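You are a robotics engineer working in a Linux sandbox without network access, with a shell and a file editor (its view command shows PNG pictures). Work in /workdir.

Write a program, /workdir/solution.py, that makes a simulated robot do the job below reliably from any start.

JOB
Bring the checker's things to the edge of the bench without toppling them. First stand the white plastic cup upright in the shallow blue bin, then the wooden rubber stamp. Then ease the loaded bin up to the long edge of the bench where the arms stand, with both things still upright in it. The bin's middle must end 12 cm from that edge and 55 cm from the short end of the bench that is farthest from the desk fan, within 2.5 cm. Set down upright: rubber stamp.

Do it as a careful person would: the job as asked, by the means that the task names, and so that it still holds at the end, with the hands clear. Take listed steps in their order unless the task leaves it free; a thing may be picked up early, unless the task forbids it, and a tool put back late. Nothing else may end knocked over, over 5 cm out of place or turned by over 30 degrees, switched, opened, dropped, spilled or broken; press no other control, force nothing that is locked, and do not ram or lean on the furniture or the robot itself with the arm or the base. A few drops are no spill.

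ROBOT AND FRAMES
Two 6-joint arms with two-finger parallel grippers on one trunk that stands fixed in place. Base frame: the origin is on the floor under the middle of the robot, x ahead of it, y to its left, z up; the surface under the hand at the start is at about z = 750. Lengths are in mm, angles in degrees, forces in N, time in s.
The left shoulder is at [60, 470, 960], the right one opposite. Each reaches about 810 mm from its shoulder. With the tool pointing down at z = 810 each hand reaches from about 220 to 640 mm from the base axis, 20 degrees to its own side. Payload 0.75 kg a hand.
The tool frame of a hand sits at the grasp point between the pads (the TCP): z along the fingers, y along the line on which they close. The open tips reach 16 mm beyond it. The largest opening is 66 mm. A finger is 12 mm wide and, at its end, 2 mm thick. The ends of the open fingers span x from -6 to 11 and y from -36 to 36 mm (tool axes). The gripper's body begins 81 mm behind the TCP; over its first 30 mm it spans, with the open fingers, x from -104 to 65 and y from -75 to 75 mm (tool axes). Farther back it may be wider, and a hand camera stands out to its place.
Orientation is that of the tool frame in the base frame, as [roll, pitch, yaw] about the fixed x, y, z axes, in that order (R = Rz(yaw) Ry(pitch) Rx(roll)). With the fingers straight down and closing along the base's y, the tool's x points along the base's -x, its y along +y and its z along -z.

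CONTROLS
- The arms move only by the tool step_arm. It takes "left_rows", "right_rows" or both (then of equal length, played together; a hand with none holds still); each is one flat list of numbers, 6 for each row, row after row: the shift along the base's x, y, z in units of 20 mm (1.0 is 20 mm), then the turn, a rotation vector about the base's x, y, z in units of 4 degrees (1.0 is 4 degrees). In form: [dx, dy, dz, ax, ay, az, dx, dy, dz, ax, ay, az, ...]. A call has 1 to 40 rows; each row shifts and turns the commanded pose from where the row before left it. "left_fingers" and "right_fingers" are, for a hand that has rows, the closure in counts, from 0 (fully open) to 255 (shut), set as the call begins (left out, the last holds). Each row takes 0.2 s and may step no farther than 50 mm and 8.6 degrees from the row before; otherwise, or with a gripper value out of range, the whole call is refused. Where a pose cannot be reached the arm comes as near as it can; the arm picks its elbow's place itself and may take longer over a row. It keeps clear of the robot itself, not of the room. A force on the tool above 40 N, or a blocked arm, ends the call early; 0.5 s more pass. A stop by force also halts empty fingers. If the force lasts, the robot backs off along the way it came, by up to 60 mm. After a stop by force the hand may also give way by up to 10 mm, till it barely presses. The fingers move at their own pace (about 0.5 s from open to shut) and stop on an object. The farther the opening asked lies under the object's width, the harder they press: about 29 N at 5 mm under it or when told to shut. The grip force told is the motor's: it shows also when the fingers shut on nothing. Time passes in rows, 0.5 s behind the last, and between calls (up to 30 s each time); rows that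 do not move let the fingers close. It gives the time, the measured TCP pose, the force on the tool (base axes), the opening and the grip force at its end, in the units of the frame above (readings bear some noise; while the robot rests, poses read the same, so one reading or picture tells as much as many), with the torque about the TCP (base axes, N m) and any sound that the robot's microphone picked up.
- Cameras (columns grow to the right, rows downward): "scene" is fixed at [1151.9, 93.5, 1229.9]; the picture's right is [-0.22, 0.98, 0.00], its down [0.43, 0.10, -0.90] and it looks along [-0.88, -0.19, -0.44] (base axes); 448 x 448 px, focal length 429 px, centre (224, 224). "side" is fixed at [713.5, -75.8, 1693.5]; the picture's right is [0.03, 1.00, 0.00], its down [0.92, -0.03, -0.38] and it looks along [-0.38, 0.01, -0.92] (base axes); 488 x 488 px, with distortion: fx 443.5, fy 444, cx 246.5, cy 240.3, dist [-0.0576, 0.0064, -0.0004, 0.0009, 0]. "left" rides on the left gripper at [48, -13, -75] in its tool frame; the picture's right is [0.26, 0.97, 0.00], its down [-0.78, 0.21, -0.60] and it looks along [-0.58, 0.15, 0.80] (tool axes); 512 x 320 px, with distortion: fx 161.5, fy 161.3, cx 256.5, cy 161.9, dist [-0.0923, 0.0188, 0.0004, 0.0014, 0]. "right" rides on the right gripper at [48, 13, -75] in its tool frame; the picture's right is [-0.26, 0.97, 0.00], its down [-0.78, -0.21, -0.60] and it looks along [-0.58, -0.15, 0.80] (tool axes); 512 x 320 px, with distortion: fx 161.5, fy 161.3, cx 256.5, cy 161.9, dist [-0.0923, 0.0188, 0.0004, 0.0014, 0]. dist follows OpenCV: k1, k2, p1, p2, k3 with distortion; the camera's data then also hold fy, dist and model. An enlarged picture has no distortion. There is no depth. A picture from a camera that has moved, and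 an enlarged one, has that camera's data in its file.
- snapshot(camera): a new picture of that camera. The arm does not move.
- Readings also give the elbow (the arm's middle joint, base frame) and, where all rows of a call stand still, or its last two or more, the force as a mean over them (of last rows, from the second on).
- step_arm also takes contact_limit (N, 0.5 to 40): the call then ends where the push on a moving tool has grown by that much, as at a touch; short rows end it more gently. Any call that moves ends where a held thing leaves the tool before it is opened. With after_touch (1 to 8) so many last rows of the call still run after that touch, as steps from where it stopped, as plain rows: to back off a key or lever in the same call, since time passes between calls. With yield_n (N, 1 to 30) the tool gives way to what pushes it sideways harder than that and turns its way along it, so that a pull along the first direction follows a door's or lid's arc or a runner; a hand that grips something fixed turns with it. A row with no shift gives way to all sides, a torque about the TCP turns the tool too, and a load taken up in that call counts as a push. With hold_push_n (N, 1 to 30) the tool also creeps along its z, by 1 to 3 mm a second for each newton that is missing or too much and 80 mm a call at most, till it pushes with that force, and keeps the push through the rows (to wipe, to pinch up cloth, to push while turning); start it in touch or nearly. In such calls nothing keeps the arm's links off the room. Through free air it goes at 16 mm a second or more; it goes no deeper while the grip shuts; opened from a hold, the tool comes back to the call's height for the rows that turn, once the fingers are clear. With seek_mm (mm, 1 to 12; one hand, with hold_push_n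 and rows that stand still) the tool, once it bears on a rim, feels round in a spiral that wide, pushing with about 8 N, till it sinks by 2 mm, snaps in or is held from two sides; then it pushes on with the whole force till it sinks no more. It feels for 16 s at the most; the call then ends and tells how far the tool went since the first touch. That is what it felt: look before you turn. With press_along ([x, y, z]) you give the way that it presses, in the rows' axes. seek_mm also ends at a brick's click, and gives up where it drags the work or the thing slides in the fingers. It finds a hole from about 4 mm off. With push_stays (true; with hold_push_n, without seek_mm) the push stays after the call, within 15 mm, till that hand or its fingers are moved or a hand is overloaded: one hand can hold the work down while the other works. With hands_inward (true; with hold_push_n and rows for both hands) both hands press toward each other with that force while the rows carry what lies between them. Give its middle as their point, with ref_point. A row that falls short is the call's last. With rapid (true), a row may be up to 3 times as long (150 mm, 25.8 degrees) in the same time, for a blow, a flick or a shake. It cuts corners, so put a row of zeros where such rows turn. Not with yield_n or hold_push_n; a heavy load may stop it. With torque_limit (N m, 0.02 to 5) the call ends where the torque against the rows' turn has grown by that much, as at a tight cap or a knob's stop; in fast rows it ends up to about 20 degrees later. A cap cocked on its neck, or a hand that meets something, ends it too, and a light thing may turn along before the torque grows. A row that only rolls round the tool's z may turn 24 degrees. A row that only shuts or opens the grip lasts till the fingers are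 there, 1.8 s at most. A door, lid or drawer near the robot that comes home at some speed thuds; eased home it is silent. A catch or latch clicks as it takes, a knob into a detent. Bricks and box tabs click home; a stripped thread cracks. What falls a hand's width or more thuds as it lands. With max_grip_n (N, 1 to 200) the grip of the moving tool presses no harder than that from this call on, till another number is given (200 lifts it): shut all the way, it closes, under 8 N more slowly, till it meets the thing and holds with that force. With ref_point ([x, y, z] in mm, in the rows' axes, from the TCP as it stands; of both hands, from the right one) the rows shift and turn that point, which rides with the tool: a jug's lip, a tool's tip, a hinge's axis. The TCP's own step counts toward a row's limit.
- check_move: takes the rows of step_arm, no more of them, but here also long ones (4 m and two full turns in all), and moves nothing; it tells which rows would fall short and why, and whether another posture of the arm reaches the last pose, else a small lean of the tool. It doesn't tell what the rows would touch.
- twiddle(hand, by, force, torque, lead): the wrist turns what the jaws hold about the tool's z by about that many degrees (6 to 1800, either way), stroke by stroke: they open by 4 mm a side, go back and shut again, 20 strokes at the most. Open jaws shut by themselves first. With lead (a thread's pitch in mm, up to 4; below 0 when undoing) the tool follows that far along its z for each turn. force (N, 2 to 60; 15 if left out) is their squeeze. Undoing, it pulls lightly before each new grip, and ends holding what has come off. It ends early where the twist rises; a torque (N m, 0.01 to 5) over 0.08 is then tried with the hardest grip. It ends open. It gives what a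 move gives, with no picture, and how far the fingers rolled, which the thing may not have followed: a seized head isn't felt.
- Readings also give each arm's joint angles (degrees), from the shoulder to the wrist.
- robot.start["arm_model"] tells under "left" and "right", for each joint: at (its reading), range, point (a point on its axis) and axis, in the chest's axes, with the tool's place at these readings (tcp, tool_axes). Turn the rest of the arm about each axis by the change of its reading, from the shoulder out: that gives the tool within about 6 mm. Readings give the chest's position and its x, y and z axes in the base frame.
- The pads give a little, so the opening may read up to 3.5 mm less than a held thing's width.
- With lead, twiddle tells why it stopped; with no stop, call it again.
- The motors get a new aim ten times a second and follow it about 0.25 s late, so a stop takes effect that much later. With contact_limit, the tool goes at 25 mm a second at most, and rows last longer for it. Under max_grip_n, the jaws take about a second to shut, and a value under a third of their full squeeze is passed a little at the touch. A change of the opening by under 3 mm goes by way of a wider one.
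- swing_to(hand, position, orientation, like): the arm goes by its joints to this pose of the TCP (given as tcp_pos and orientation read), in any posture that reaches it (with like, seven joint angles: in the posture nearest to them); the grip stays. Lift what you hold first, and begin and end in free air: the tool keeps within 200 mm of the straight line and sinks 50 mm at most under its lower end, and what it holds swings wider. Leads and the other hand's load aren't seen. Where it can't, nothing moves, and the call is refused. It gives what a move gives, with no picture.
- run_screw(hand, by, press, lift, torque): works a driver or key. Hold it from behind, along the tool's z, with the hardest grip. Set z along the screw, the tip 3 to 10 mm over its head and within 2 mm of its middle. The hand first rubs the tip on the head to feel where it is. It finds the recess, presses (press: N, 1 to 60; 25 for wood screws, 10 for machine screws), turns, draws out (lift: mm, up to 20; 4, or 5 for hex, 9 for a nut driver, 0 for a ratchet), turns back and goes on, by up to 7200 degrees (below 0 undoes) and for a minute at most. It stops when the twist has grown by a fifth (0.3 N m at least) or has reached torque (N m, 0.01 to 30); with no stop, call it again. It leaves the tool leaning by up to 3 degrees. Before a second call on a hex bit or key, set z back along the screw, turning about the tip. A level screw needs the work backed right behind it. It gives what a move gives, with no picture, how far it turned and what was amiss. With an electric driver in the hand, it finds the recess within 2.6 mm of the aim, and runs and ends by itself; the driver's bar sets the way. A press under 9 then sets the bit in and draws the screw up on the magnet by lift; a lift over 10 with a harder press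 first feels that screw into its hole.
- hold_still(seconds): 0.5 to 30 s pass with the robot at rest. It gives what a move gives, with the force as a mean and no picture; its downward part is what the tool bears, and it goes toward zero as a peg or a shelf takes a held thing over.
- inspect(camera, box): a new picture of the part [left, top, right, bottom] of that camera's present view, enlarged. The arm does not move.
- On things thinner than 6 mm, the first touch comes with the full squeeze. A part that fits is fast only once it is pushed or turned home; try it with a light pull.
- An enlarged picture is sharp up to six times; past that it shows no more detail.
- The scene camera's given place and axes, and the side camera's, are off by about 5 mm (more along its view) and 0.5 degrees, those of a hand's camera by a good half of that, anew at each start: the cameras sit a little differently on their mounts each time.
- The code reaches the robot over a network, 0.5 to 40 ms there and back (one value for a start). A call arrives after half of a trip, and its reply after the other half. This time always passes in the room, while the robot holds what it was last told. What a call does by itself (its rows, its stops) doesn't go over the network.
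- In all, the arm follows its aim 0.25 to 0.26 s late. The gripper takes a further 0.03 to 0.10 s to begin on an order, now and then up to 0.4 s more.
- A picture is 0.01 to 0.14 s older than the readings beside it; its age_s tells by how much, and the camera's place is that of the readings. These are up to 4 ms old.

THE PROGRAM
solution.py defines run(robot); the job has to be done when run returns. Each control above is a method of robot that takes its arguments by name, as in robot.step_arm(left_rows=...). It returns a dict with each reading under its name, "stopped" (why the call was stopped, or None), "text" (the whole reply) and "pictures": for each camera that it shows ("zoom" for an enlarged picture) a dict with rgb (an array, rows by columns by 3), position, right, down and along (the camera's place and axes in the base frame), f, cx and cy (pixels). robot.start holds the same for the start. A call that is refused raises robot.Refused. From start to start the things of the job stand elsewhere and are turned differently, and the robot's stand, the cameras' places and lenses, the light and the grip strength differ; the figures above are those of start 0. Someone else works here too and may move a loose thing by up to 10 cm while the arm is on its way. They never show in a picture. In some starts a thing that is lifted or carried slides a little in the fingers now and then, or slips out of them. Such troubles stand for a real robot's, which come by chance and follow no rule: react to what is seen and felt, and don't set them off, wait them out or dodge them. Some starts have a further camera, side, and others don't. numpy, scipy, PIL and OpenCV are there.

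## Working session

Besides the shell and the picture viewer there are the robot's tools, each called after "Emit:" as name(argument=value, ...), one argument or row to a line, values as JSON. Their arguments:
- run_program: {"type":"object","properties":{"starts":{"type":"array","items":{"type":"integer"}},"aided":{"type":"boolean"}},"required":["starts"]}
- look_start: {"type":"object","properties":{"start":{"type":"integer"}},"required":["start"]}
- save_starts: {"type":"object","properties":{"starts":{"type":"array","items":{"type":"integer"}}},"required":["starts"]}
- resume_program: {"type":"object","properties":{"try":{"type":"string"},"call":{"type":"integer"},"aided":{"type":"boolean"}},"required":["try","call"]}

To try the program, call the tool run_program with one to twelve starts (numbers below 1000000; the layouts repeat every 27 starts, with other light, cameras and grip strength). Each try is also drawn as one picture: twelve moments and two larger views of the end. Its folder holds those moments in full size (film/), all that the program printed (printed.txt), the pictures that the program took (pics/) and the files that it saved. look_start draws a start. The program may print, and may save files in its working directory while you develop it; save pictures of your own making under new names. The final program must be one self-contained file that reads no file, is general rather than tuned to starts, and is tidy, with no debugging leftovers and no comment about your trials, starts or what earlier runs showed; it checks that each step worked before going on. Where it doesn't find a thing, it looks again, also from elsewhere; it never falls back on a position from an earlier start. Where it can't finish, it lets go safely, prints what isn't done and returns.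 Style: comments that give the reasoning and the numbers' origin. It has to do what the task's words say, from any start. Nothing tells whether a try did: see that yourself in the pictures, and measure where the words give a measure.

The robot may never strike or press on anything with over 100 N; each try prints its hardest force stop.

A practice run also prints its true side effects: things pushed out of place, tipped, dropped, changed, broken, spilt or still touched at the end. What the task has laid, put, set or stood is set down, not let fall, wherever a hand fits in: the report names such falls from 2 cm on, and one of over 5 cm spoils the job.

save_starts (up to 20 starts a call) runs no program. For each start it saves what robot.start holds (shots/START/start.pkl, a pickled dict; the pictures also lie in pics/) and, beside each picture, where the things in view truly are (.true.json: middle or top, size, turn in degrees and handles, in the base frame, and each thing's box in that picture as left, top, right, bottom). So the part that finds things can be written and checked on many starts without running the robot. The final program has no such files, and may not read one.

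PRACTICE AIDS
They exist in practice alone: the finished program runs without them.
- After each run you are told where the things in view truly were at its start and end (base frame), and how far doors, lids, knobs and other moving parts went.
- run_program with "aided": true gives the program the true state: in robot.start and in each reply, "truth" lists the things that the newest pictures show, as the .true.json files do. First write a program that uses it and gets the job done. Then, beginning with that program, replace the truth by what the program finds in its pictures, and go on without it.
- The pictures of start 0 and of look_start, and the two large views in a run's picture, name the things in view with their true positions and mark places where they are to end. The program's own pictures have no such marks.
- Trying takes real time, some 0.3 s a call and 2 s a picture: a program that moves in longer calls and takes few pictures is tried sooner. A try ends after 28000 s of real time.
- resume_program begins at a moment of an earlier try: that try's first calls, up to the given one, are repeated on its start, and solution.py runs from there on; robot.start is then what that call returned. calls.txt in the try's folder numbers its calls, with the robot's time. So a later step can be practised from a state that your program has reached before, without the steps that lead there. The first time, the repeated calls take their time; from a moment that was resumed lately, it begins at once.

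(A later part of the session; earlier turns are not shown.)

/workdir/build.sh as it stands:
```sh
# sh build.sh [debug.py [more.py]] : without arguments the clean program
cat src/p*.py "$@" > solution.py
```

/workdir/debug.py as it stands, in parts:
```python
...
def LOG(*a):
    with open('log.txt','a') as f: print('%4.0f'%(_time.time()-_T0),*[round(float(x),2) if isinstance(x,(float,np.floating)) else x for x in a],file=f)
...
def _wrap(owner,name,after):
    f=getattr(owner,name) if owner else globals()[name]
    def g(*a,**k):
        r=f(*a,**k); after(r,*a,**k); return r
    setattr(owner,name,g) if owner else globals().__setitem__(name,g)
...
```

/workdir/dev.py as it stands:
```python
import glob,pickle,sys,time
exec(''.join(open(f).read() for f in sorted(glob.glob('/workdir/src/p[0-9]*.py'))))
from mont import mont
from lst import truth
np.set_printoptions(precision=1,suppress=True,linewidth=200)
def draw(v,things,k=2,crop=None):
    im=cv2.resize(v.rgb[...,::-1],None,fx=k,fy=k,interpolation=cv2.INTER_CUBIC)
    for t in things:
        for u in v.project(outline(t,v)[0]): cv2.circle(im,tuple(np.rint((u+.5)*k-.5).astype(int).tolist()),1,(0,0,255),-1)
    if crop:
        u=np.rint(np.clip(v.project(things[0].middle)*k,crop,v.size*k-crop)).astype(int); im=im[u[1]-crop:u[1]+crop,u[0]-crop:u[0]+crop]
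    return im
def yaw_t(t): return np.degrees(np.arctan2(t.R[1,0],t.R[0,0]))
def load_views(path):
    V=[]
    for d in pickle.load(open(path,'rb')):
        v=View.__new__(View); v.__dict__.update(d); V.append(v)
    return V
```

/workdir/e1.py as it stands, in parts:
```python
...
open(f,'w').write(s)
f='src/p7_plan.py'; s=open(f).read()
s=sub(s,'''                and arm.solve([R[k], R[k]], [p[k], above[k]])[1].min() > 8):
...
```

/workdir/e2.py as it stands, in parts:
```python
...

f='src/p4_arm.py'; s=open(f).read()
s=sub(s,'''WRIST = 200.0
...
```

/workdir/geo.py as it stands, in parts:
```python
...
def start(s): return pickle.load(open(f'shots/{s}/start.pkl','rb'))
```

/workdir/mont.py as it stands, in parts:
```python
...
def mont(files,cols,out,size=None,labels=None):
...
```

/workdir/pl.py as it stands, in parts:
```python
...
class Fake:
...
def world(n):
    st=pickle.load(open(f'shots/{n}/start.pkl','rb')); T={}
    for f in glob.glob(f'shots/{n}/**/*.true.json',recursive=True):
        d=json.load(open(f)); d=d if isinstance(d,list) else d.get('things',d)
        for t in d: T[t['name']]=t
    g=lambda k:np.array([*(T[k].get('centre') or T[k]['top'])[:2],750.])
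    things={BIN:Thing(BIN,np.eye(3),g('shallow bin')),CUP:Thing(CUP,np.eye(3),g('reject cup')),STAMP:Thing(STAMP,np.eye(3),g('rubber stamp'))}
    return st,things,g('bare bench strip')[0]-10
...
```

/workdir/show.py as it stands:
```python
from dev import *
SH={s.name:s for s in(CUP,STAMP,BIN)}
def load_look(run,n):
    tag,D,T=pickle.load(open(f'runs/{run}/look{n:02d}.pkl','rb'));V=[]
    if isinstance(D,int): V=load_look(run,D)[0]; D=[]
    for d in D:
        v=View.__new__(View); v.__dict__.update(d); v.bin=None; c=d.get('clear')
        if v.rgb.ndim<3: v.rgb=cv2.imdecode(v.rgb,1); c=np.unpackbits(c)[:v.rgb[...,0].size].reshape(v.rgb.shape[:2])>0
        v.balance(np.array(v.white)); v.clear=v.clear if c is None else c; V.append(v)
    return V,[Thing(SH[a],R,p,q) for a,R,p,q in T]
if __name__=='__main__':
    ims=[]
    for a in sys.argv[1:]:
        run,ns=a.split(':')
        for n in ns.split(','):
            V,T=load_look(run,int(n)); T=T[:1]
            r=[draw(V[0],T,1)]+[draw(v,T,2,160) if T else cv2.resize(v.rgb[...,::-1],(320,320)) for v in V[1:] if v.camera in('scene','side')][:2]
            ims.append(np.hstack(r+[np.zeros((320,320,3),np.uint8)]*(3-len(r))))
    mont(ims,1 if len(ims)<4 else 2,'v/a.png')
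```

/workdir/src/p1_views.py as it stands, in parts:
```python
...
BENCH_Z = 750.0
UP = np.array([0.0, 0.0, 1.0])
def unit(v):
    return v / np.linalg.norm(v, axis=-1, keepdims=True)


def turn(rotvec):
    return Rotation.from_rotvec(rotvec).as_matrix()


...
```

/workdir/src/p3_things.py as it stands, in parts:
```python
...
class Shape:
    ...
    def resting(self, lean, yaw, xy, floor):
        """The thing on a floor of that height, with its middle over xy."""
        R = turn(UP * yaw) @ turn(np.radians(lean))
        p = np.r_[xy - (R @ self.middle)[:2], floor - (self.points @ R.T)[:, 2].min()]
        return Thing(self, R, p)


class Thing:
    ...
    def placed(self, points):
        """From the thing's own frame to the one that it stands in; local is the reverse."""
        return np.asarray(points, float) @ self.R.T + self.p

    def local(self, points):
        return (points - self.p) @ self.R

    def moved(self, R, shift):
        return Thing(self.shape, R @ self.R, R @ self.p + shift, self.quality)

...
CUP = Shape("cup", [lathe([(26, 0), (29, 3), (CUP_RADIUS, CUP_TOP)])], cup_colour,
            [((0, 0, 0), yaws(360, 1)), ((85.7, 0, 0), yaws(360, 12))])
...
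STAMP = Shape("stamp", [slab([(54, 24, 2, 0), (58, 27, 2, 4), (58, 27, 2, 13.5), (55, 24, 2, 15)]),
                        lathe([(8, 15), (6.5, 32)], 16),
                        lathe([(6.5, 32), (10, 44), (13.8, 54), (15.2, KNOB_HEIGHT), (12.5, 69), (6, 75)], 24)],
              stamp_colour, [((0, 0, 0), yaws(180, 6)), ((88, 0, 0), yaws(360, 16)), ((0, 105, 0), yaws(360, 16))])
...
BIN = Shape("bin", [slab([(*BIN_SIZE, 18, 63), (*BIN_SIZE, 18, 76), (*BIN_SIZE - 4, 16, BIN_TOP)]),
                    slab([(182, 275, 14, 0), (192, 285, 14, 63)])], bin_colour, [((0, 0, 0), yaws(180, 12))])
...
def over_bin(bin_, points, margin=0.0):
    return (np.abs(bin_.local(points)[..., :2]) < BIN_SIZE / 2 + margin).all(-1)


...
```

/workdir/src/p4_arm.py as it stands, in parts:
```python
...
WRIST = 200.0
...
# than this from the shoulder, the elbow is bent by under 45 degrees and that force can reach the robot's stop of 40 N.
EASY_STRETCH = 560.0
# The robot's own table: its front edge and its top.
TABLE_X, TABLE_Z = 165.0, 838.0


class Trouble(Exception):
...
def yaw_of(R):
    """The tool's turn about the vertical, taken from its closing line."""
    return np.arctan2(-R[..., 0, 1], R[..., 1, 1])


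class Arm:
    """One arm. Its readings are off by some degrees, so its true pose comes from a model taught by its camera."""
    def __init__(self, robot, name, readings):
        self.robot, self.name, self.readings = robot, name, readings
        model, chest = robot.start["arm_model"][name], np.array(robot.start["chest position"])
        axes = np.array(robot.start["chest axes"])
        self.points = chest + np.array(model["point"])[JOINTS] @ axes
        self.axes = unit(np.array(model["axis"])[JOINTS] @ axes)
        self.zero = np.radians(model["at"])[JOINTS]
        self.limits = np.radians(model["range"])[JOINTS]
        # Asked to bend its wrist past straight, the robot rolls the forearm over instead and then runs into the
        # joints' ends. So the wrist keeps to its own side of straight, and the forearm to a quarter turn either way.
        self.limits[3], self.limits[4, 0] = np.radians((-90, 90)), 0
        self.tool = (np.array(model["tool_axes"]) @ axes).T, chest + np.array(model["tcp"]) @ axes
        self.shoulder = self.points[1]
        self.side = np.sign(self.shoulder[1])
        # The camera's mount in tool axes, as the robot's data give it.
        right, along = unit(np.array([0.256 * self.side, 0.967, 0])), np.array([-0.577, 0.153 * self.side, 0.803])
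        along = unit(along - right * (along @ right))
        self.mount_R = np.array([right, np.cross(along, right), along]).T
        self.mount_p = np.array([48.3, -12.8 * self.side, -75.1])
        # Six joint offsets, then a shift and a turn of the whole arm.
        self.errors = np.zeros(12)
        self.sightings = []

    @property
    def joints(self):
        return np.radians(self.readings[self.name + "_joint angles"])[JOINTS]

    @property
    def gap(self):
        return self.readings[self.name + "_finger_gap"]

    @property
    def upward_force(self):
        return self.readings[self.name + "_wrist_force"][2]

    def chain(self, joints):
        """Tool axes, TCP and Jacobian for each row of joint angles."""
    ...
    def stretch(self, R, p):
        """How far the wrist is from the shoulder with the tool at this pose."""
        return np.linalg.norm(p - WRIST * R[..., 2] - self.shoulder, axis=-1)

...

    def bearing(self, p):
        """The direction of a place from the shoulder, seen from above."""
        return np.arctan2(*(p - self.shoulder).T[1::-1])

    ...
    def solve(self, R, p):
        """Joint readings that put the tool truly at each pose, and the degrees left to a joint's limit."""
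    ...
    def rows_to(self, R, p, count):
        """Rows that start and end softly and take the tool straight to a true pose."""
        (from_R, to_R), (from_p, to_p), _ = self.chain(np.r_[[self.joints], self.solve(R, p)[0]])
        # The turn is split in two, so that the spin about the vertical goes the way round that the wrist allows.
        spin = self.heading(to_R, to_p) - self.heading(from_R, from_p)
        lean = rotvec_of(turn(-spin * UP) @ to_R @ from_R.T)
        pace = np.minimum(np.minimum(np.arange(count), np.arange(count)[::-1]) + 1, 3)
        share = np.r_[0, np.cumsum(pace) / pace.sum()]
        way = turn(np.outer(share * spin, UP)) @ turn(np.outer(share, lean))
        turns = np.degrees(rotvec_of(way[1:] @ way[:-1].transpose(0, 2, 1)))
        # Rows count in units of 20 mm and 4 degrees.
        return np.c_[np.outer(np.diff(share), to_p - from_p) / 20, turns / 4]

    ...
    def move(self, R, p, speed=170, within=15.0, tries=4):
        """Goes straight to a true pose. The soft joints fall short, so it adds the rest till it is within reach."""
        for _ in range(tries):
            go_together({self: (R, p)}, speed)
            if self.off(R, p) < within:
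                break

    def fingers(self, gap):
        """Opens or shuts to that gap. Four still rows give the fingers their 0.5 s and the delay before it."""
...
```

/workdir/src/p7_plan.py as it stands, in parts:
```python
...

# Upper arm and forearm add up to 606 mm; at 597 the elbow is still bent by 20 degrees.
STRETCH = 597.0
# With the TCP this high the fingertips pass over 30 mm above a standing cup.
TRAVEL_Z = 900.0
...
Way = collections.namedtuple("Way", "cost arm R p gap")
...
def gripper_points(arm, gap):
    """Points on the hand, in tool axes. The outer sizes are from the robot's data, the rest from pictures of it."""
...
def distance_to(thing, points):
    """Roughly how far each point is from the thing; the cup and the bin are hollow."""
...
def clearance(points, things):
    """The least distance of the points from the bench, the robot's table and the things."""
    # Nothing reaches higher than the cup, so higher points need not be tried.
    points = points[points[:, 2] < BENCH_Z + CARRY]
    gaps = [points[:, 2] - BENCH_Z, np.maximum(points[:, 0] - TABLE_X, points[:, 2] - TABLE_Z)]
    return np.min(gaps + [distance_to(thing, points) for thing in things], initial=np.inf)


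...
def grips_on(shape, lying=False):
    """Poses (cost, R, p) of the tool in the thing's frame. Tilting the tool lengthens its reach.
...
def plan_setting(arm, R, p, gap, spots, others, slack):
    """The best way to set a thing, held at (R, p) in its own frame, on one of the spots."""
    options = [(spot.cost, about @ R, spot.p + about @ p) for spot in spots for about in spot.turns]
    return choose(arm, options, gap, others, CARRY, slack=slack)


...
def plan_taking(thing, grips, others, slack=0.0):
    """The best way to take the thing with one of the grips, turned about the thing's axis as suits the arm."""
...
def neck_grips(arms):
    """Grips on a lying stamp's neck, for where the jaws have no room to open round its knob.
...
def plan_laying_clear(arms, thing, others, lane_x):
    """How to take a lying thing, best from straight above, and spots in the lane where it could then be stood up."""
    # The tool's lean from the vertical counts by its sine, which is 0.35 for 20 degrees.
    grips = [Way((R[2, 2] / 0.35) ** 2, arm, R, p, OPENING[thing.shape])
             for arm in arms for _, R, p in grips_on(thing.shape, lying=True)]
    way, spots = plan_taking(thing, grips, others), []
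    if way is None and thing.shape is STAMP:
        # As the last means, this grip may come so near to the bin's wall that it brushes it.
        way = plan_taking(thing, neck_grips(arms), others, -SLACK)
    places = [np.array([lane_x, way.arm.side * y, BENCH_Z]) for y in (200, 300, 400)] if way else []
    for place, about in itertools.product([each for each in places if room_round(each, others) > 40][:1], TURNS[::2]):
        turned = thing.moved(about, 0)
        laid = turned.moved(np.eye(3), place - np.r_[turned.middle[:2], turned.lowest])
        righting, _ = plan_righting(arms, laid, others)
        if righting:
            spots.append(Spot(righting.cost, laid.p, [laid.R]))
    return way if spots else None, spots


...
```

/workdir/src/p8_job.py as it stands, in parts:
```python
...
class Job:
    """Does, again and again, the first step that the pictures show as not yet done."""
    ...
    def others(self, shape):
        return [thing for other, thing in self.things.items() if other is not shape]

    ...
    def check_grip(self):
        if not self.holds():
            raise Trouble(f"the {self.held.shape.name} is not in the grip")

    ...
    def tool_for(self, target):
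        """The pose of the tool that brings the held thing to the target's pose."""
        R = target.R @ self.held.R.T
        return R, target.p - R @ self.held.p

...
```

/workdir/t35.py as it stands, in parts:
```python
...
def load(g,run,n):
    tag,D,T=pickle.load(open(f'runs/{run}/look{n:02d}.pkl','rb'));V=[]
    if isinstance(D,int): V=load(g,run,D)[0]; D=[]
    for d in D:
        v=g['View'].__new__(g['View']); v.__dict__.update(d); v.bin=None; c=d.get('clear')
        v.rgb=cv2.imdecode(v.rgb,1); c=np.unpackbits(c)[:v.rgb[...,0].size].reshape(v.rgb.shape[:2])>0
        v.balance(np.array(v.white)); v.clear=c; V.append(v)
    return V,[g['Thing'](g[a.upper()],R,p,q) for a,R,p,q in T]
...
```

Emit:
run_program(
  starts=[8,6,181,4],
  aided=true,
)

```text
start 8: the program ran to its end; ended at 137 s after 44 calls; force stops 0; side effects: none; picture: runs/052_start8/film.png
truly, at the start (base frame, mm): reject cup middle [294.0, -189.0, 800.0], turned -74.0 degrees; shallow blue bin top [611.0, -108.0, 754.0], turned 180.0 degrees; rubber stamp middle [359.0, 264.0, 788.0], turned 83.0 degrees; shallow bin middle [611.0, -108.0, 789.0], turned 180.0 degrees; bare bench strip top [370.0, -100.0, 750.0], turned 90.0 degrees; nozzle cap middle [635.0, -365.0, 838.0], turned 65.0 degrees; fresh glue bottle middle [635.0, -365.0, 798.0], turned 65.0 degrees; dial middle [555.0, 250.0, 798.0], turned to 0.0 degrees (shut 0.0, open 355.0); clockwork timer middle [555.0, 250.0, 767.0], turned -110.0 degrees; nozzle cap middle [700.0, -420.0, 838.0], turned 115.0 degrees
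truly, at the end (base frame, mm): reject cup middle [294.0, -189.0, 800.0], turned -74.0 degrees; shallow blue bin top [611.0, -108.0, 754.0], turned 180.0 degrees; rubber stamp middle [359.0, 264.0, 788.0], turned 83.0 degrees; shallow bin middle [611.0, -108.0, 789.0], turned 180.0 degrees; bare bench strip top [370.0, -100.0, 750.0], turned 90.0 degrees; nozzle cap middle [635.0, -365.0, 838.0], turned 65.0 degrees; fresh glue bottle middle [635.0, -365.0, 798.0], turned 65.0 degrees; nozzle cap middle [700.0, -420.0, 838.0], turned 115.0 degrees; fresh glue bottle middle [700.0, -420.0, 798.0], turned 115.0 degrees; ink pad middle [595.0, 535.0, 758.0], turned 90.0 degrees; batch card middle [570.0, 390.0, 751.0], turned 94.0 degrees; tyre bag middle [793.0, -312.0, 775.0]
truly, parts that move: dial turns from 0 (shut) to 355 (open) degrees: 0 at the start, 0 to 0 on the way, 0 at the end; bench scale tare button slides from 0 (shut) to 2 (open) mm: -0 at the start, -0 to -0 on the way, -0 at the end
left [547. 811. 994.] 40: 40/15 78/17 | 30: 31/27 79/15 | 24: 24/26 77/18 | 20: 19/21 79/10 | 16: 12/1 78/16 | 12: 14/9 80/16 | 8: 15/4 80/15
right [ 547. -129.  994.] 40: 40/7 79/21 | 30: 31/35 80/21 | 24: 24/32 79/21 | 20: 21/28 80/22 | 16: 16/15 80/22 | 12: 15/12 79/22 | 8: 17/18 80/17

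start 6: the program ran to its end; ended at 137 s after 44 calls; force stops 0; side effects: none; picture: runs/052_start6/film.png
truly, at the start (base frame, mm): reject cup middle [295.0, -202.0, 800.0], turned 145.0 degrees; shallow blue bin top [534.0, 8.0, 754.0], turned 180.0 degrees; rubber stamp middle [306.0, 191.0, 788.0], turned -140.0 degrees; shallow bin middle [534.0, 8.0, 789.0], turned 180.0 degrees; bare bench strip top [370.0, -50.0, 750.0], turned 90.0 degrees; dial middle [555.0, 300.0, 798.0], turned to 0.0 degrees (shut 0.0, open 355.0); clockwork timer middle [555.0, 300.0, 767.0], turned -110.0 degrees; batch card middle [570.0, 440.0, 751.0], turned 94.0 degrees; nozzle cap middle [635.0, -315.0, 838.0], turned 65.0 degrees; fresh glue bottle middle [635.0, -315.0, 798.0], turned 65.0 degrees
truly, at the end (base frame, mm): reject cup middle [295.0, -202.0, 800.0], turned 145.0 degrees; shallow blue bin top [534.0, 8.0, 754.0], turned 180.0 degrees; rubber stamp middle [306.0, 191.0, 788.0], turned -140.0 degrees; shallow bin middle [534.0, 8.0, 789.0], turned 180.0 degrees; bare bench strip top [370.0, -50.0, 750.0], turned 90.0 degrees; nozzle cap middle [635.0, -315.0, 838.0], turned 65.0 degrees; fresh glue bottle middle [635.0, -315.0, 798.0], turned 65.0 degrees; nozzle cap middle [700.0, -370.0, 838.0], turned 115.0 degrees; fresh glue bottle middle [700.0, -370.0, 798.0], turned 115.0 degrees; batch card middle [570.0, 440.0, 751.0], turned 94.0 degrees; ink pad middle [595.0, 585.0, 758.0], turned 90.0 degrees; tyre bag middle [793.0, -262.0, 775.0]; dial middle [555.0, 300.0, 798.0], turned to 0.0 degrees (shut 0.0, open 355.0)
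truly, parts that move: dial turns from 0 (shut) to 355 (open) degrees: 0 at the start, 0 to 0 on the way, 0 at the end; desk fan vanes turns from 0 (shut) to 180 (open) degrees: 0 at the start, 0 to 0 on the way, 0 at the end
left [547. 811. 994.] 40: 40/16 79/17 | 30: 30/32 77/18 | 24: 22/26 80/17 | 20: 20/15 79/17 | 16: 13/5 80/17 | 12: 13/6 80/16 | 8: 16/12 80/17
right [ 547. -129.  994.] 40: 40/35 79/20 | 30: 31/38 79/23 | 24: 26/35 80/20 | 20: 20/6 80/19 | 16: 16/17 80/22 | 12: 16/18 79/22 | 8: 16/17 80/23

start 181: the program ran to its end; ended at 136 s after 44 calls; force stops 0; side effects: none; picture: runs/052_start181/film.png
truly, at the start (base frame, mm): reject cup middle [304.0, -274.0, 800.0], turned 156.0 degrees; shallow blue bin top [550.0, -155.0, 754.0], turned -180.0 degrees; rubber stamp middle [433.0, 211.0, 788.0], turned 43.0 degrees; shallow bin middle [550.0, -155.0, 789.0], turned -180.0 degrees; bare bench strip top [370.0, -150.0, 750.0], turned 90.0 degrees; dial middle [555.0, 200.0, 798.0], turned to 0.0 degrees (shut 0.0, open 355.0); clockwork timer middle [555.0, 200.0, 767.0], turned -110.0 degrees; nozzle cap middle [635.0, -415.0, 838.0], turned 65.0 degrees; fresh glue bottle middle [635.0, -415.0, 798.0], turned 65.0 degrees; batch card middle [570.0, 340.0, 751.0], turned 94.0 degrees
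truly, at the end (base frame, mm): reject cup middle [304.0, -274.0, 800.0], turned 156.0 degrees; shallow blue bin top [550.0, -155.0, 754.0], turned -180.0 degrees; rubber stamp middle [433.0, 211.0, 788.0], turned 43.0 degrees; shallow bin middle [550.0, -155.0, 789.0], turned -180.0 degrees; bare bench strip top [370.0, -150.0, 750.0], turned 90.0 degrees; nozzle cap middle [635.0, -415.0, 838.0], turned 65.0 degrees; fresh glue bottle middle [635.0, -415.0, 798.0], turned 65.0 degrees; ink pad middle [595.0, 485.0, 758.0], turned 90.0 degrees; fresh glue bottle middle [700.0, -470.0, 798.0], turned 115.0 degrees
truly, parts that move: dial turns from 0 (shut) to 355 (open) degrees: 0 at the start, 0 to 0 on the way, 0 at the end
left [547. 811. 994.] 40: 39/15 78/19 | 30: 29/33 79/16 | 24: 24/25 78/20 | 20: 18/7 81/19 | 16: 20/26 76/20 | 12: 14/10 80/18 | 8: 16/4 79/19
right [ 547. -128.  994.] 40: 40/30 79/21 | 30: 30/37 79/22 | 24: 23/20 80/24 | 20: 23/31 80/22 | 16: 16/17 80/24 | 12: 18/5 80/23 | 8: 17/5 81/23

start 4: the program ran to its end; ended at 137 s after 44 calls; force stops 0; side effects: none; picture: runs/052_start4/film.png
truly, at the start (base frame, mm): reject cup middle [328.0, -334.0, 800.0], turned -3.0 degrees; shallow blue bin top [617.0, -82.0, 754.0], turned -180.0 degrees; rubber stamp middle [493.0, 209.0, 788.0], turned -69.0 degrees; shallow bin middle [617.0, -82.0, 789.0], turned -180.0 degrees; bare bench strip top [420.0, -100.0, 750.0], turned 90.0 degrees; nozzle cap middle [685.0, -365.0, 838.0], turned 65.0 degrees; dial middle [605.0, 250.0, 798.0], turned to 0.0 degrees (shut 0.0, open 355.0); clockwork timer middle [605.0, 250.0, 767.0], turned -110.0 degrees; fresh glue bottle middle [685.0, -365.0, 798.0], turned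 65.0 degrees
truly, at the end (base frame, mm): reject cup middle [328.0, -334.0, 800.0], turned -3.0 degrees; shallow blue bin top [617.0, -82.0, 754.0], turned -180.0 degrees; rubber stamp middle [493.0, 209.0, 788.0], turned -69.0 degrees; shallow bin middle [617.0, -82.0, 789.0], turned -180.0 degrees; bare bench strip top [420.0, -100.0, 750.0], turned 90.0 degrees; nozzle cap middle [685.0, -365.0, 838.0], turned 65.0 degrees; fresh glue bottle middle [685.0, -365.0, 798.0], turned 65.0 degrees; nozzle cap middle [750.0, -420.0, 838.0], turned 115.0 degrees; fresh glue bottle middle [750.0, -420.0, 798.0], turned 115.0 degrees
truly, parts that move: dial turns from 0 (shut) to 355 (open) degrees: 0 at the start, 0 to 0 on the way, 0 at the end
left [547. 811. 994.] 40: 39/30 78/20 | 30: 31/27 78/18 | 24: 23/22 79/19 | 20: 19/21 76/20 | 16: 15/12 80/19 | 12: 12/1 80/18 | 8: 19/9 80/20
right [ 547. -129.  994.] 40: 41/20 79/20 | 30: 32/30 78/22 | 24: 25/33 80/22 | 20: 16/5 80/22 | 16: 14/11 80/21 | 12: 16/17 80/22 | 8: 20/25 79/22
```

```bash
cd /workdir; python3 - <<'E'
def rep(p,*pairs):
    s=open(p).read()
    for a,b in pairs:
        assert s.count(a)==1,(p,a,s.count(a)); s=s.replace(a,b)
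    open(p,'w').write(s)
rep('src/p4_arm.py',
('''        self.shoulder = self.points[1]
        self.side = np.sign(self.shoulder[1])
''','''        self.side = np.sign(self.points[1, 1])
'''),
('''    @property
    def camera_pose(self):''','''    @property
    def shoulder(self):
        return turn(self.errors[9:]) @ self.points[1] + self.errors[6:9]

    @property
    def camera_pose(self):'''),
('''EASY_STRETCH = 560.0
''','''EASY_STRETCH = 560.0
# Upper arm and forearm add up to 606 mm. Bent by under 10 degrees, the elbow may not get moving again without that
# stop, so no move goes beyond this stretch, at which it is bent by 16.
FULL_STRETCH = 600.0
'''),
('''    def bearing(self, p):''','''    def drawn_in(self, R, p):
        """The TCP's place, drawn toward the shoulder if it is beyond the full stretch."""
        return p + unit(self.shoulder + WRIST * R[:, 2] - p) * max(self.stretch(R, p) - FULL_STRETCH, 0)

    def bearing(self, p):'''),
('''        (from_R, to_R), (from_p, to_p), _ = self.chain(np.r_[[self.joints], self.solve(R, p)[0]])
''','''        joints, _ = self.solve(R, self.drawn_in(R, p))
        (from_R, to_R), (from_p, to_p), _ = self.chain(np.r_[[self.joints], joints])
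'''))
rep('src/p7_plan.py',
('''# Upper arm and forearm add up to 606 mm; at 597 the elbow is still bent by 20 degrees.
STRETCH = 597.0
''','''# A plan leaves 3 mm of reach for corrections on the way.
STRETCH = FULL_STRETCH - 3
'''))
E
grep -v " reg \|edge\|fan" runs/049_start5/log.txt | grep -n "TROUBLE\|stamp \[\|slide\|laying" | cut -c1-130 | sed -n 14,45p
```

```text
74: 241 look 34 ok stamp [ 680.9 -206.4  785.5] tilt 105.0 yaw -119.8 q 0.72;
86: 269 look 39 ok stamp [ 621.3 -209.5  785.5] tilt 105.0 yaw -121.2 q 0.72;
88: 270 laying way None None
89: 270 slide cost 0.4 right [ 493.8 -223.9  816. ] yaw 89 tilt 0 [-60.    1.1  -0. ]
94: 283 look 42 ok stamp [ 621.  -208.4  785.5] tilt 105.0 yaw -121.2 q 0.72;
106: 307 look 47 ok stamp [ 559.5 -206.6  785.5] tilt 105.0 yaw -125.0 q 0.73;
108: 307 laying way None None
109: 307 slide cost 0.4 right [ 431.7 -222.8  816. ] yaw 89 tilt 0 [-60.    1.5  -0. ]
114: 319 look 50 ok stamp [ 560.4 -207.4  785.5] tilt 105.0 yaw -123.5 q 0.77;
126: 342 look 55 ok stamp [ 501.2 -209.6  785.5] tilt 105.0 yaw -124.6 q 0.80;
128: 342 laying way None None
129: 342 slide cost 0.3 right [ 372.3 -223.   816. ] yaw 88 tilt 0 [-59.9   2.   -0. ]
134: 354 look 58 ok stamp [ 501.9 -209.8  785.5] tilt 105.0 yaw -123.5 q 0.82;
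146: 379 look 63 ok stamp [ 439.1 -209.7  785.5] tilt 105.0 yaw -126.0 q 0.79;
148: 379 laying way None None
149: 379 TROUBLE no hand reaches into the bin
152: 385 look 66 ok stamp [ 438.6 -209.1  785.5] tilt 105.0 yaw -127.1 q 0.78;
154: 385 laying way None None
155: 385 TROUBLE no hand reaches into the bin
158: 390 look 69 ok stamp [ 438.9 -209.4  785.5] tilt 105.0 yaw -126.4 q 0.78;
160: 390 laying way None None
161: 390 TROUBLE no hand reaches into the bin
164: 397 look 72 ok stamp [ 438.7 -209.1  785.5] tilt 105.0 yaw -126.8 q 0.78;
166: 397 laying way None None
167: 397 TROUBLE no hand reaches into the bin
170: 403 look 75 ok stamp [ 439.1 -209.4  785.5] tilt 105.0 yaw -126.1 q 0.78;
172: 404 laying way None None
173: 404 TROUBLE no hand reaches into the bin
176: 409 look 78 ok stamp [ 439.1 -209.5  785.5] tilt 105.0 yaw -126.1 q 0.76;
178: 409 laying way None None
179: 409 TROUBLE no hand reaches into the bin
182: 414 look 81 ok stamp [ 438.6 -209.1  785.5] tilt 105.0 yaw -127.0 q 0.78;
```

```bash
cd /workdir; cat > t54.py <<'E'
from pl import *
from show import load_look
_w=lambda w:w and 'cost %.1f %s %s yaw %.0f tilt %.0f gap %.0f'%(w.cost,w.arm.name,w.p,np.degrees(yaw_of(w.R)),np.degrees(np.arccos(min(1,-w.R[2,2]))),w.gap)
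V,T=load_look('049_start5',66); st,_,lane=world(5)
s=T[0]; others=T[1:]; b=[o for o in others if o.shape is BIN][0]
arms=[Arm(Fake(st),k,dict(st)) for k in('left','right')]
print(s.R[:,2],b.p,b.local(s.p),'knob',b.local(s.placed([0,0,62])),[ (o.shape.name,distance_to(o,s.placed(STAMP.points)).min()) for o in others])
for sl in (0,-3,-5): 
    for g in (52,44):
        allg=[Way(c,a,R,p,g) for a in arms for c,R,p in grips_on(STAMP,True)]
        print(sl,g,'lying',_w(plan_taking(s,allg,others,sl)))
    print(sl,'neck',_w(plan_taking(s,list(neck_grips(arms)),others,sl)))
mont([draw(v,T[:1],4,160) for v in V[:4]],4,'v/a.png')
E
python3 t54.py
```

```text
[ 0.6  0.8 -0.3] [ 407.5 -226.1  750. ] [-30.3 -18.5  35.5] knob [-64.  -67.9  19.4] [('bin', np.float64(0.0)), ('cup', np.float64(81.13304555121688))]
0 52 lying None
0 44 lying None
0 neck cost 0.1 right [ 456.6 -180.5  787.5] yaw 57 tilt 21 gap 28
-3 52 lying None
-3 44 lying None
-3 neck cost 0.1 right [ 456.6 -180.5  787.5] yaw 57 tilt 21 gap 28
-5 52 lying None
-5 44 lying None
-5 neck cost 0.1 right [ 456.6 -180.5  787.5] yaw 57 tilt 21 gap 28
```

View /workdir/v/a.png

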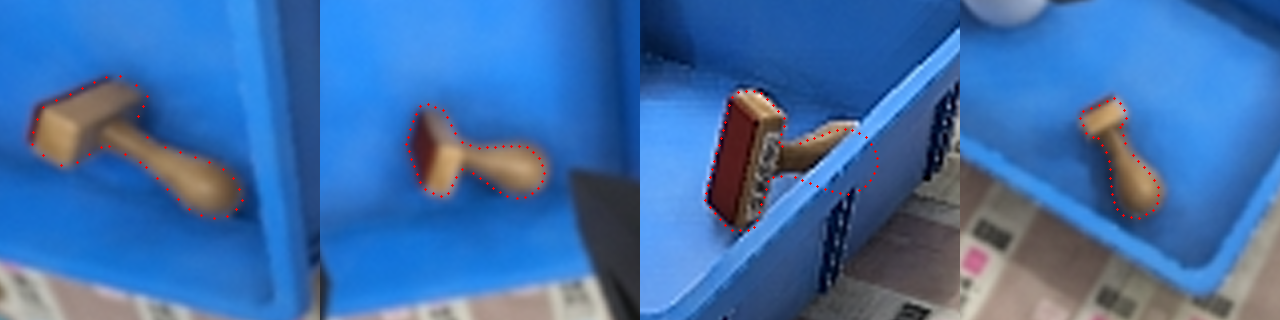

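```bash
cd /workdir; python3 - <<'E'
def rep(p,*pairs):
    s=open(p).read()
    for a,b in pairs:
        assert s.count(a)==1,(p,a,s.count(a)); s=s.replace(a,b)
    open(p,'w').write(s)
rep('src/p7_plan.py',
('''    places = [np.array([lane_x, way.arm.side * y, BENCH_Z]) for y in (200, 300, 400)] if way else []
''','''    # The first free place will do: in front of that arm if possible, else toward the other.
    places = [np.array([lane_x, way.arm.side * y, BENCH_Z]) for y in (200, 300, 400, 100, 0, -100)] if way else []
'''))
E
cat >> t54.py <<'E'
t0=time.time(); w,sp=plan_laying_clear(arms,s,others,lane); print(_w(w),len(sp),sp and sp[0].p,time.time()-t0)
R,p=s.R.T@w.R,s.local(w.p); print(_w(plan_setting(w.arm,R,p,w.gap,sp,others,3)))
E
python3 t54.py | tail -2
grep -n "" runs/048_start14/calls.txt | sed -n 120,150p | tr '\n' ';'; echo; grep -c "" runs/048_start14/calls.txt; python3 - <<'E'
import json,glob
for f in glob.glob('/workdir/shots/5/**/*scene*.true.json',recursive=True):
    d=json.load(open(f)); d=d if isinstance(d,list) else d.get('things',d)
    print([t for t in d if 'strip' in t['name']])
E
```

```text
cost 0.1 right [ 456.6 -180.5  787.5] yaw 57 tilt 21 gap 28 9 [338.2  71.1 781.5] 17.005972385406494
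cost 12.5 right [363.5  98.4 783.5] yaw -153 tilt 21 gap 28
120:120 138.6 s step_arm;121:121 140.3 s step_arm;122:122 144.0 s step_arm;123:123 144.1 s snapshot;124:124 144.2 s snapshot;125:125 144.4 s snapshot;126:126 144.5 s snapshot;127:127 147.8 s step_arm;128:128 147.8 s snapshot;129:129 148.0 s snapshot;130:130 148.2 s snapshot;131:131 148.2 s snapshot;132:132 152.8 s step_arm;133:133 152.8 s snapshot;134:134 153.0 s snapshot;135:135 153.2 s snapshot;136:136 153.2 s snapshot;137:137 162.3 s step_arm;138:138 162.3 s snapshot;139:139 162.5 s snapshot;140:140 162.7 s snapshot;141:141 162.8 s snapshot;142:142 176.6 s step_arm;143:143 176.6 s snapshot;144:144 176.9 s snapshot;145:145 177.1 s snapshot;146:146 177.1 s snapshot;147:147 180.8 s step_arm;148:148 180.8 s snapshot;149:149 181.0 s snapshot;150:150 181.3 s snapshot;
263
[{'name': 'bare bench strip', 'top': [370.0, -250.0, 750.0], 'size': [1200.0, 240.0], 'yaw': 90.0}]
```

```bash
cd /workdir; python3 - <<'E'
p='src/p7_plan.py'; s=open(p).read()
s=s.replace('''    places = [np.array([lane_x, way.arm.side * y, BENCH_Z]) for y in (200, 300, 400, 100, 0, -100)] if way else []
''','''    places = [np.array([lane_x, way.arm.side * y, BENCH_Z]) for y in (200, 300, 400, 100, 0, -200)] if way else []
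''')
open(p,'w').write(s)
E
cat > t55.py <<'E'

# ---- test: the stamp is let go leaning against a wall of the bin, once ----
_sd=Job.set_down; _done=[]
def _s(j,target):
    b=j.things[BIN]
    if target.shape is STAMP and over_bin(b,target.p) and not _done:
        _done.append(1); arm=j.grip.arm
        rng=np.random.default_rng(int(abs(j.room.robot.start['left_tcp_pos'][0])*10))
        end=-np.sign(b.local(j.things[CUP].p)[1]); opts=[]
        for k in range(400):
            wall=rng.integers(3); n=np.array([[1,0,0],[-1,0,0],[0,end,0]][wall])@b.R.T
            s=STAMP.resting((rng.uniform(33,48),0,0),np.arctan2(n[1],n[0])+np.pi/2+rng.uniform(-.6,.6),b.placed([rng.uniform(-45,45)*(wall==2),end*rng.uniform(10,95)*(wall<2),0])[:2],754.5)
            while distance_to(b,s.placed(STAMP.points[STAMP.points[:,2]>30])).min()>4: s=s.moved(np.eye(3),n*1.)
            if distance_to(b,s.placed(STAMP.points)).min()<0.2: continue
            R,p=j.tool_for(s)
            if arm.stretch(R,p)<590 and arm.stretch(R,p+100*UP)<595 and clearance(gripper_points(arm,40)@R.T+p,j.others(STAMP))>-1 and arm.solve([R,R],[p,p+100*UP])[1].min()>6:
                print('PROP',round(s.tilt),b.local(s.middle),end='; ')
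                arm.move(R,p+100*UP,100); arm.move(R,p+15*UP,60,within=3); arm.move(R,p,30,within=2,tries=2)
                arm.fingers(44); arm.move(R,p+110*UP,60,tries=1); arm.fingers(0); j.check_grip()
        print('NO PROP',end='; ')
    _sd(j,target)
Job.set_down=_s
_wrap(None,'knob_grips',lambda r:print('KNOB',end='; '))
_wrap(None,'plan_laying_clear',lambda r,*a:(LOG('laying way',r[0] and _w(r[0]),r[0] and r[0].gap),print('LAY',r[0] and r[0].gap,end='; ')))
_wrap(Job,'look_over',lambda r,j:print('seen tilt %.0f q %.2f'%(j.things[STAMP].tilt,j.things[STAMP].quality),end='; '))
E
sh build.sh debug.py t55.py; python3 -c "import solution"
```

```text
(no output)
```

Emit:
run_program(
  starts=[14,6,10,11,13,16],
  aided=true,
)

```text
start 14: the program ran to its end; ended at 234 s after 204 calls; force stops 0; side effects: none; picture: runs/053_start14/film.png
truly, at the start (base frame, mm): reject cup middle [321.0, -305.0, 800.0], turned 92.0 degrees; shallow blue bin top [556.0, 31.0, 754.0], turned 180.0 degrees; rubber stamp middle [367.0, 360.0, 788.0], turned -47.0 degrees; shallow bin middle [556.0, 31.0, 789.0], turned 180.0 degrees; bare bench strip top [320.0, 0.0, 750.0], turned 90.0 degrees; dial middle [505.0, 350.0, 798.0], turned to 0.0 degrees (shut 0.0, open 355.0); clockwork timer middle [505.0, 350.0, 767.0], turned -110.0 degrees; batch card middle [520.0, 490.0, 751.0], turned 94.0 degrees; plastic flower middle [723.0, 420.0, 752.0], turned 153.0 degrees; nozzle cap middle [585.0, -265.0, 838.0], turned 65.0 degrees; sponge middle [675.0, 550.0, 766.0]; ink pad middle [545.0, 635.0, 758.0], turned 90.0 degrees; plastic flower middle [766.0, 390.0, 752.0], turned 12.0 degrees; fresh glue bottle middle [585.0, -265.0, 798.0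], turned 65.0 degrees; plastic flower middle [786.0, 397.0, 752.0], turned -35.0 degrees; plain toy head middle [808.0, 255.0, 779.0], turned -61.0 degrees
truly, at the end (base frame, mm): reject cup middle [297.0, 139.0, 804.0], turned 133.0 degrees; shallow blue bin top [313.0, 227.0, 754.0], turned -179.0 degrees; rubber stamp middle [268.0, 291.0, 792.0], turned -43.0 degrees; shallow bin middle [313.0, 227.0, 789.0], turned -179.0 degrees; bare bench strip top [320.0, 0.0, 750.0], turned 90.0 degrees; bench scale tare button middle [529.0, -545.0, 769.0], slid to -0.0 (shut 0.0, open 2.0); batch card middle [520.0, 490.0, 751.0], turned 94.0 degrees; dial middle [505.0, 350.0, 798.0], turned to 0.0 degrees (shut 0.0, open 355.0); ink pad middle [545.0, 635.0, 758.0], turned 90.0 degrees; clockwork timer middle [505.0, 350.0, 767.0], turned -110.0 degrees; desk fan middle [593.0, -814.0, 949.0], turned 155.0 degrees; bench scale middle [615.0, -490.0, 759.0], turned -90.0 degrees; desk fan speed dial middle [623.0, -751.0, 797.0], turned to 0.0 degrees (shut 0.0, open 120.0)
truly, parts that move: dial turns from 0 (shut) to 355 (open) degrees: 0 at the start, 0 to 0 on the way, 0 at the end; bench scale tare button slides from 0 (shut) to 2 (open) mm: -0 at the start, -0 to -0 on the way, -0 at the end; desk fan vanes turns from 0 (shut) to 180 (open) degrees: 0 at the start, 0 to 0 on the way, 0 at the end; desk fan speed dial turns from 0 (shut) to 120 (open) degrees: 0 at the start, 0 to 0 on the way, 0 at the end
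NO PROP; seen tilt 0 q 0.71; seen tilt 0 q 0.78; Done: cup and stamp stand in the bin at its place.
goal [315.2 227.4] bin [312.6 228.6]

start 6: the program ran to its end; ended at 231 s after 208 calls; force stops 0; side effects: none; picture: runs/053_start6/film.png
truly, at the start (base frame, mm): reject cup middle [295.0, -202.0, 800.0], turned 145.0 degrees; shallow blue bin top [534.0, 8.0, 754.0], turned 180.0 degrees; rubber stamp middle [306.0, 191.0, 788.0], turned -140.0 degrees; shallow bin middle [534.0, 8.0, 789.0], turned 180.0 degrees; bare bench strip top [370.0, -50.0, 750.0], turned 90.0 degrees; dial middle [555.0, 300.0, 798.0], turned to 0.0 degrees (shut 0.0, open 355.0); clockwork timer middle [555.0, 300.0, 767.0], turned -110.0 degrees; batch card middle [570.0, 440.0, 751.0], turned 94.0 degrees; nozzle cap middle [635.0, -315.0, 838.0], turned 65.0 degrees; fresh glue bottle middle [635.0, -315.0, 798.0], turned 65.0 degrees
truly, at the end (base frame, mm): reject cup middle [339.0, 91.0, 804.0], turned 159.0 degrees; shallow blue bin top [357.0, 179.0, 754.0], turned -179.0 degrees; rubber stamp middle [311.0, 249.0, 792.0], turned -119.0 degrees; shallow bin middle [357.0, 179.0, 789.0], turned -179.0 degrees; bare bench strip top [370.0, -50.0, 750.0], turned 90.0 degrees; batch card middle [570.0, 440.0, 751.0], turned 94.0 degrees; ink pad middle [595.0, 585.0, 758.0], turned 90.0 degrees; dial middle [555.0, 300.0, 798.0], turned to 0.0 degrees (shut 0.0, open 355.0)
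truly, parts that move: dial turns from 0 (shut) to 355 (open) degrees: 0 at the start, 0 to 0 on the way, 0 at the end; bench scale tare button slides from 0 (shut) to 2 (open) mm: -0 at the start, -0 to -0 on the way, -0 at the end; desk fan vanes turns from 0 (shut) to 180 (open) degrees: 0 at the start, 0 to 0 on the way, 0 at the end
NO PROP; seen tilt 0 q 0.74; seen tilt 0 q 0.73; Done: cup and stamp stand in the bin at its place.
goal [359.  177.1] bin [357.1 179.4]

start 10: the program ran to its end; ended at 237 s after 204 calls; force stops 0; side effects: none; picture: runs/053_start10/film.png
truly, at the start (base frame, mm): reject cup middle [296.0, -191.0, 800.0], turned 1.0 degrees; shallow blue bin top [509.0, -31.0, 754.0], turned -180.0 degrees; rubber stamp middle [366.0, 191.0, 788.0], turned 119.0 degrees; shallow bin middle [509.0, -31.0, 789.0], turned -180.0 degrees; bare bench strip top [370.0, -50.0, 750.0], turned 90.0 degrees; nozzle cap middle [635.0, -315.0, 838.0], turned 65.0 degrees; dial middle [555.0, 300.0, 798.0], turned to 0.0 degrees (shut 0.0, open 355.0); fresh glue bottle middle [635.0, -315.0, 798.0], turned 65.0 degrees; clockwork timer middle [555.0, 300.0, 767.0], turned -110.0 degrees; nozzle cap middle [700.0, -370.0, 838.0], turned 115.0 degrees; fresh glue bottle middle [700.0, -370.0, 798.0], turned 115.0 degrees
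truly, at the end (base frame, mm): reject cup middle [342.0, 93.0, 804.0], turned 1.0 degrees; shallow blue bin top [359.0, 181.0, 754.0], turned 179.0 degrees; rubber stamp middle [336.0, 253.0, 792.0], turned 121.0 degrees; shallow bin middle [359.0, 181.0, 789.0], turned 179.0 degrees; bare bench strip top [370.0, -50.0, 750.0], turned 90.0 degrees; bench scale tare button middle [579.0, -595.0, 769.0], slid to -0.0 (shut 0.0, open 2.0); batch card middle [570.0, 440.0, 751.0], turned 94.0 degrees; ink pad middle [595.0, 585.0, 758.0], turned 90.0 degrees; dial middle [555.0, 300.0, 798.0], turned to 0.0 degrees (shut 0.0, open 355.0)
truly, parts that move: dial turns from 0 (shut) to 355 (open) degrees: 0 at the start, 0 to 0 on the way, 0 at the end; bench scale tare button slides from 0 (shut) to 2 (open) mm: -0 at the start, -0 to -0 on the way, -0 at the end; desk fan vanes turns from 0 (shut) to 180 (open) degrees: 0 at the start, 0 to 0 on the way, 0 at the end
NO PROP; seen tilt 0 q 0.76; seen tilt 0 q 0.76; Done: cup and stamp stand in the bin at its place.
goal [362.9 176.2] bin [363.3 182.6]

start 11: the program ran to its end; ended at 221 s after 193 calls; force stops 0; side effects: none; picture: runs/053_start11/film.png
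truly, at the start (base frame, mm): reject cup middle [415.0, -338.0, 800.0], turned 39.0 degrees; shallow blue bin top [547.0, -68.0, 754.0], turned -180.0 degrees; rubber stamp middle [384.0, 29.0, 788.0], turned -65.0 degrees; shallow bin middle [547.0, -68.0, 789.0], turned -180.0 degrees; bare bench strip top [370.0, -150.0, 750.0], turned 90.0 degrees; nozzle cap middle [635.0, -415.0, 838.0], turned 65.0 degrees; fresh glue bottle middle [635.0, -415.0, 798.0], turned 65.0 degrees; dial middle [555.0, 200.0, 798.0], turned to 0.0 degrees (shut 0.0, open 355.0); clockwork timer middle [555.0, 200.0, 767.0], turned -110.0 degrees
truly, at the end (base frame, mm): reject cup middle [401.0, -15.0, 804.0], turned 70.0 degrees; shallow blue bin top [358.0, 77.0, 754.0], turned -180.0 degrees; rubber stamp middle [314.0, 74.0, 792.0], turned -89.0 degrees; shallow bin middle [358.0, 77.0, 789.0], turned -180.0 degrees; bare bench strip top [370.0, -150.0, 750.0], turned 90.0 degrees; nozzle cap middle [635.0, -415.0, 838.0], turned 65.0 degrees; ink pad middle [595.0, 485.0, 758.0], turned 90.0 degrees
truly, parts that move: dial turns from 0 (shut) to 355 (open) degrees: 0 at the start, 0 to 0 on the way, 0 at the end; bench scale tare button slides from 0 (shut) to 2 (open) mm: -0 at the start, -0 to -0 on the way, -0 at the end
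NO PROP; seen tilt 0 q 0.80; seen tilt 0 q 0.80; Done: cup and stamp stand in the bin at its place.
goal [359.5  71.9] bin [357.9  74.5]

start 13: the program ran to its end; ended at 222 s after 191 calls; force stops 0; side effects: none; picture: runs/053_start13/film.png
truly, at the start (base frame, mm): reject cup middle [405.0, -208.0, 800.0], turned -96.0 degrees; shallow blue bin top [554.0, 32.0, 754.0], turned 180.0 degrees; rubber stamp middle [416.0, 374.0, 788.0], turned 44.0 degrees; shallow bin middle [554.0, 32.0, 789.0], turned 180.0 degrees; bare bench strip top [320.0, -50.0, 750.0], turned 90.0 degrees; dial middle [505.0, 300.0, 798.0], turned to 0.0 degrees (shut 0.0, open 355.0); clockwork timer middle [505.0, 300.0, 767.0], turned -110.0 degrees; batch card middle [520.0, 440.0, 751.0], turned 94.0 degrees; nozzle cap middle [585.0, -315.0, 838.0], turned 65.0 degrees; fresh glue bottle middle [585.0, -315.0, 798.0], turned 65.0 degrees; plastic flower middle [723.0, 370.0, 752.0], turned 153.0 degrees; sponge middle [675.0, 500.0, 766.0]; ink pad middle [545.0, 585.0, 758.0], turned 90.0 degrees; plastic flower middle [766.0, 340.0, 752.0], turned 12.0 degrees; plastic flower middle [786.0, 347.0, 752.0], turned -35.0 degrees; plain toy head middle [808.0, 205.0, 779.0], turned -61.0 degrees
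truly, at the end (base frame, mm): reject cup middle [281.0, 85.0, 804.0], turned -98.0 degrees; shallow blue bin top [314.0, 177.0, 754.0], turned -179.0 degrees; rubber stamp middle [269.0, 243.0, 792.0], turned 47.0 degrees; shallow bin middle [314.0, 177.0, 789.0], turned -179.0 degrees; bare bench strip top [320.0, -50.0, 750.0], turned 90.0 degrees; bench scale tare button middle [529.0, -595.0, 769.0], slid to -0.0 (shut 0.0, open 2.0); batch card middle [520.0, 440.0, 751.0], turned 94.0 degrees; ink pad middle [545.0, 585.0, 758.0], turned 90.0 degrees; desk fan vanes middle [611.0, -827.0, 1015.0], turned to 0.0 degrees (shut 0.0, open 180.0); dial middle [505.0, 300.0, 798.0], turned to 0.0 degrees (shut 0.0, open 355.0); bench scale middle [615.0, -540.0, 759.0], turned -90.0 degrees; nozzle cap middle [585.0, -315.0, 838.0], turned 65.0 degrees; clockwork timer middle [505.0, 300.0, 767.0], turned -110.0 degrees; nozzle cap middle [650.0, -370.0, 838.0], turned 115.0 degrees
truly, parts that move: dial turns from 0 (shut) to 355 (open) degrees: 0 at the start, 0 to 0 on the way, 0 at the end; bench scale tare button slides from 0 (shut) to 2 (open) mm: -0 at the start, -0 to -0 on the way, -0 at the end; desk fan vanes turns from 0 (shut) to 180 (open) degrees: 0 at the start, 0 to 0 on the way, 0 at the end
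NO PROP; seen tilt 0 q 0.74; seen tilt 0 q 0.78; Done: cup and stamp stand in the bin at its place.
goal [316.7 173.9] bin [317.3 176.4]

start 16: the program ran to its end; ended at 231 s after 207 calls; force stops 0; side effects: none; picture: runs/053_start16/film.png
truly, at the start (base frame, mm): reject cup middle [418.0, -372.0, 800.0], turned -173.0 degrees; shallow blue bin top [509.0, -134.0, 754.0], turned 180.0 degrees; rubber stamp middle [325.0, 134.0, 788.0], turned -135.0 degrees; shallow bin middle [509.0, -134.0, 789.0], turned 180.0 degrees; bare bench strip top [370.0, -100.0, 750.0], turned 90.0 degrees; dial middle [555.0, 250.0, 798.0], turned to 0.0 degrees (shut 0.0, open 355.0); clockwork timer middle [555.0, 250.0, 767.0], turned -110.0 degrees; nozzle cap middle [635.0, -365.0, 838.0], turned 65.0 degrees; fresh glue bottle middle [635.0, -365.0, 798.0], turned 65.0 degrees; nozzle cap middle [700.0, -420.0, 838.0], turned 115.0 degrees; batch card middle [570.0, 390.0, 751.0], turned 94.0 degrees
truly, at the end (base frame, mm): reject cup middle [338.0, 42.0, 804.0], turned -149.0 degrees; shallow blue bin top [358.0, 132.0, 754.0], turned 179.0 degrees; rubber stamp middle [358.0, 196.0, 792.0], turned -152.0 degrees; shallow bin middle [358.0, 132.0, 789.0], turned 179.0 degrees; bare bench strip top [370.0, -100.0, 750.0], turned 90.0 degrees; ink pad middle [595.0, 535.0, 758.0], turned 90.0 degrees; batch card middle [570.0, 390.0, 751.0], turned 94.0 degrees; nozzle cap middle [635.0, -365.0, 838.0], turned 65.0 degrees
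truly, parts that move: dial turns from 0 (shut) to 355 (open) degrees: 0 at the start, 0 to 0 on the way, 0 at the end; bench scale tare button slides from 0 (shut) to 2 (open) mm: -0 at the start, -0 to -0 on the way, -0 at the end
NO PROP; seen tilt 0 q 0.80; seen tilt 0 q 0.82; Done: cup and stamp stand in the bin at its place.
goal [360.3 130.1] bin [359.6 134.1]
```

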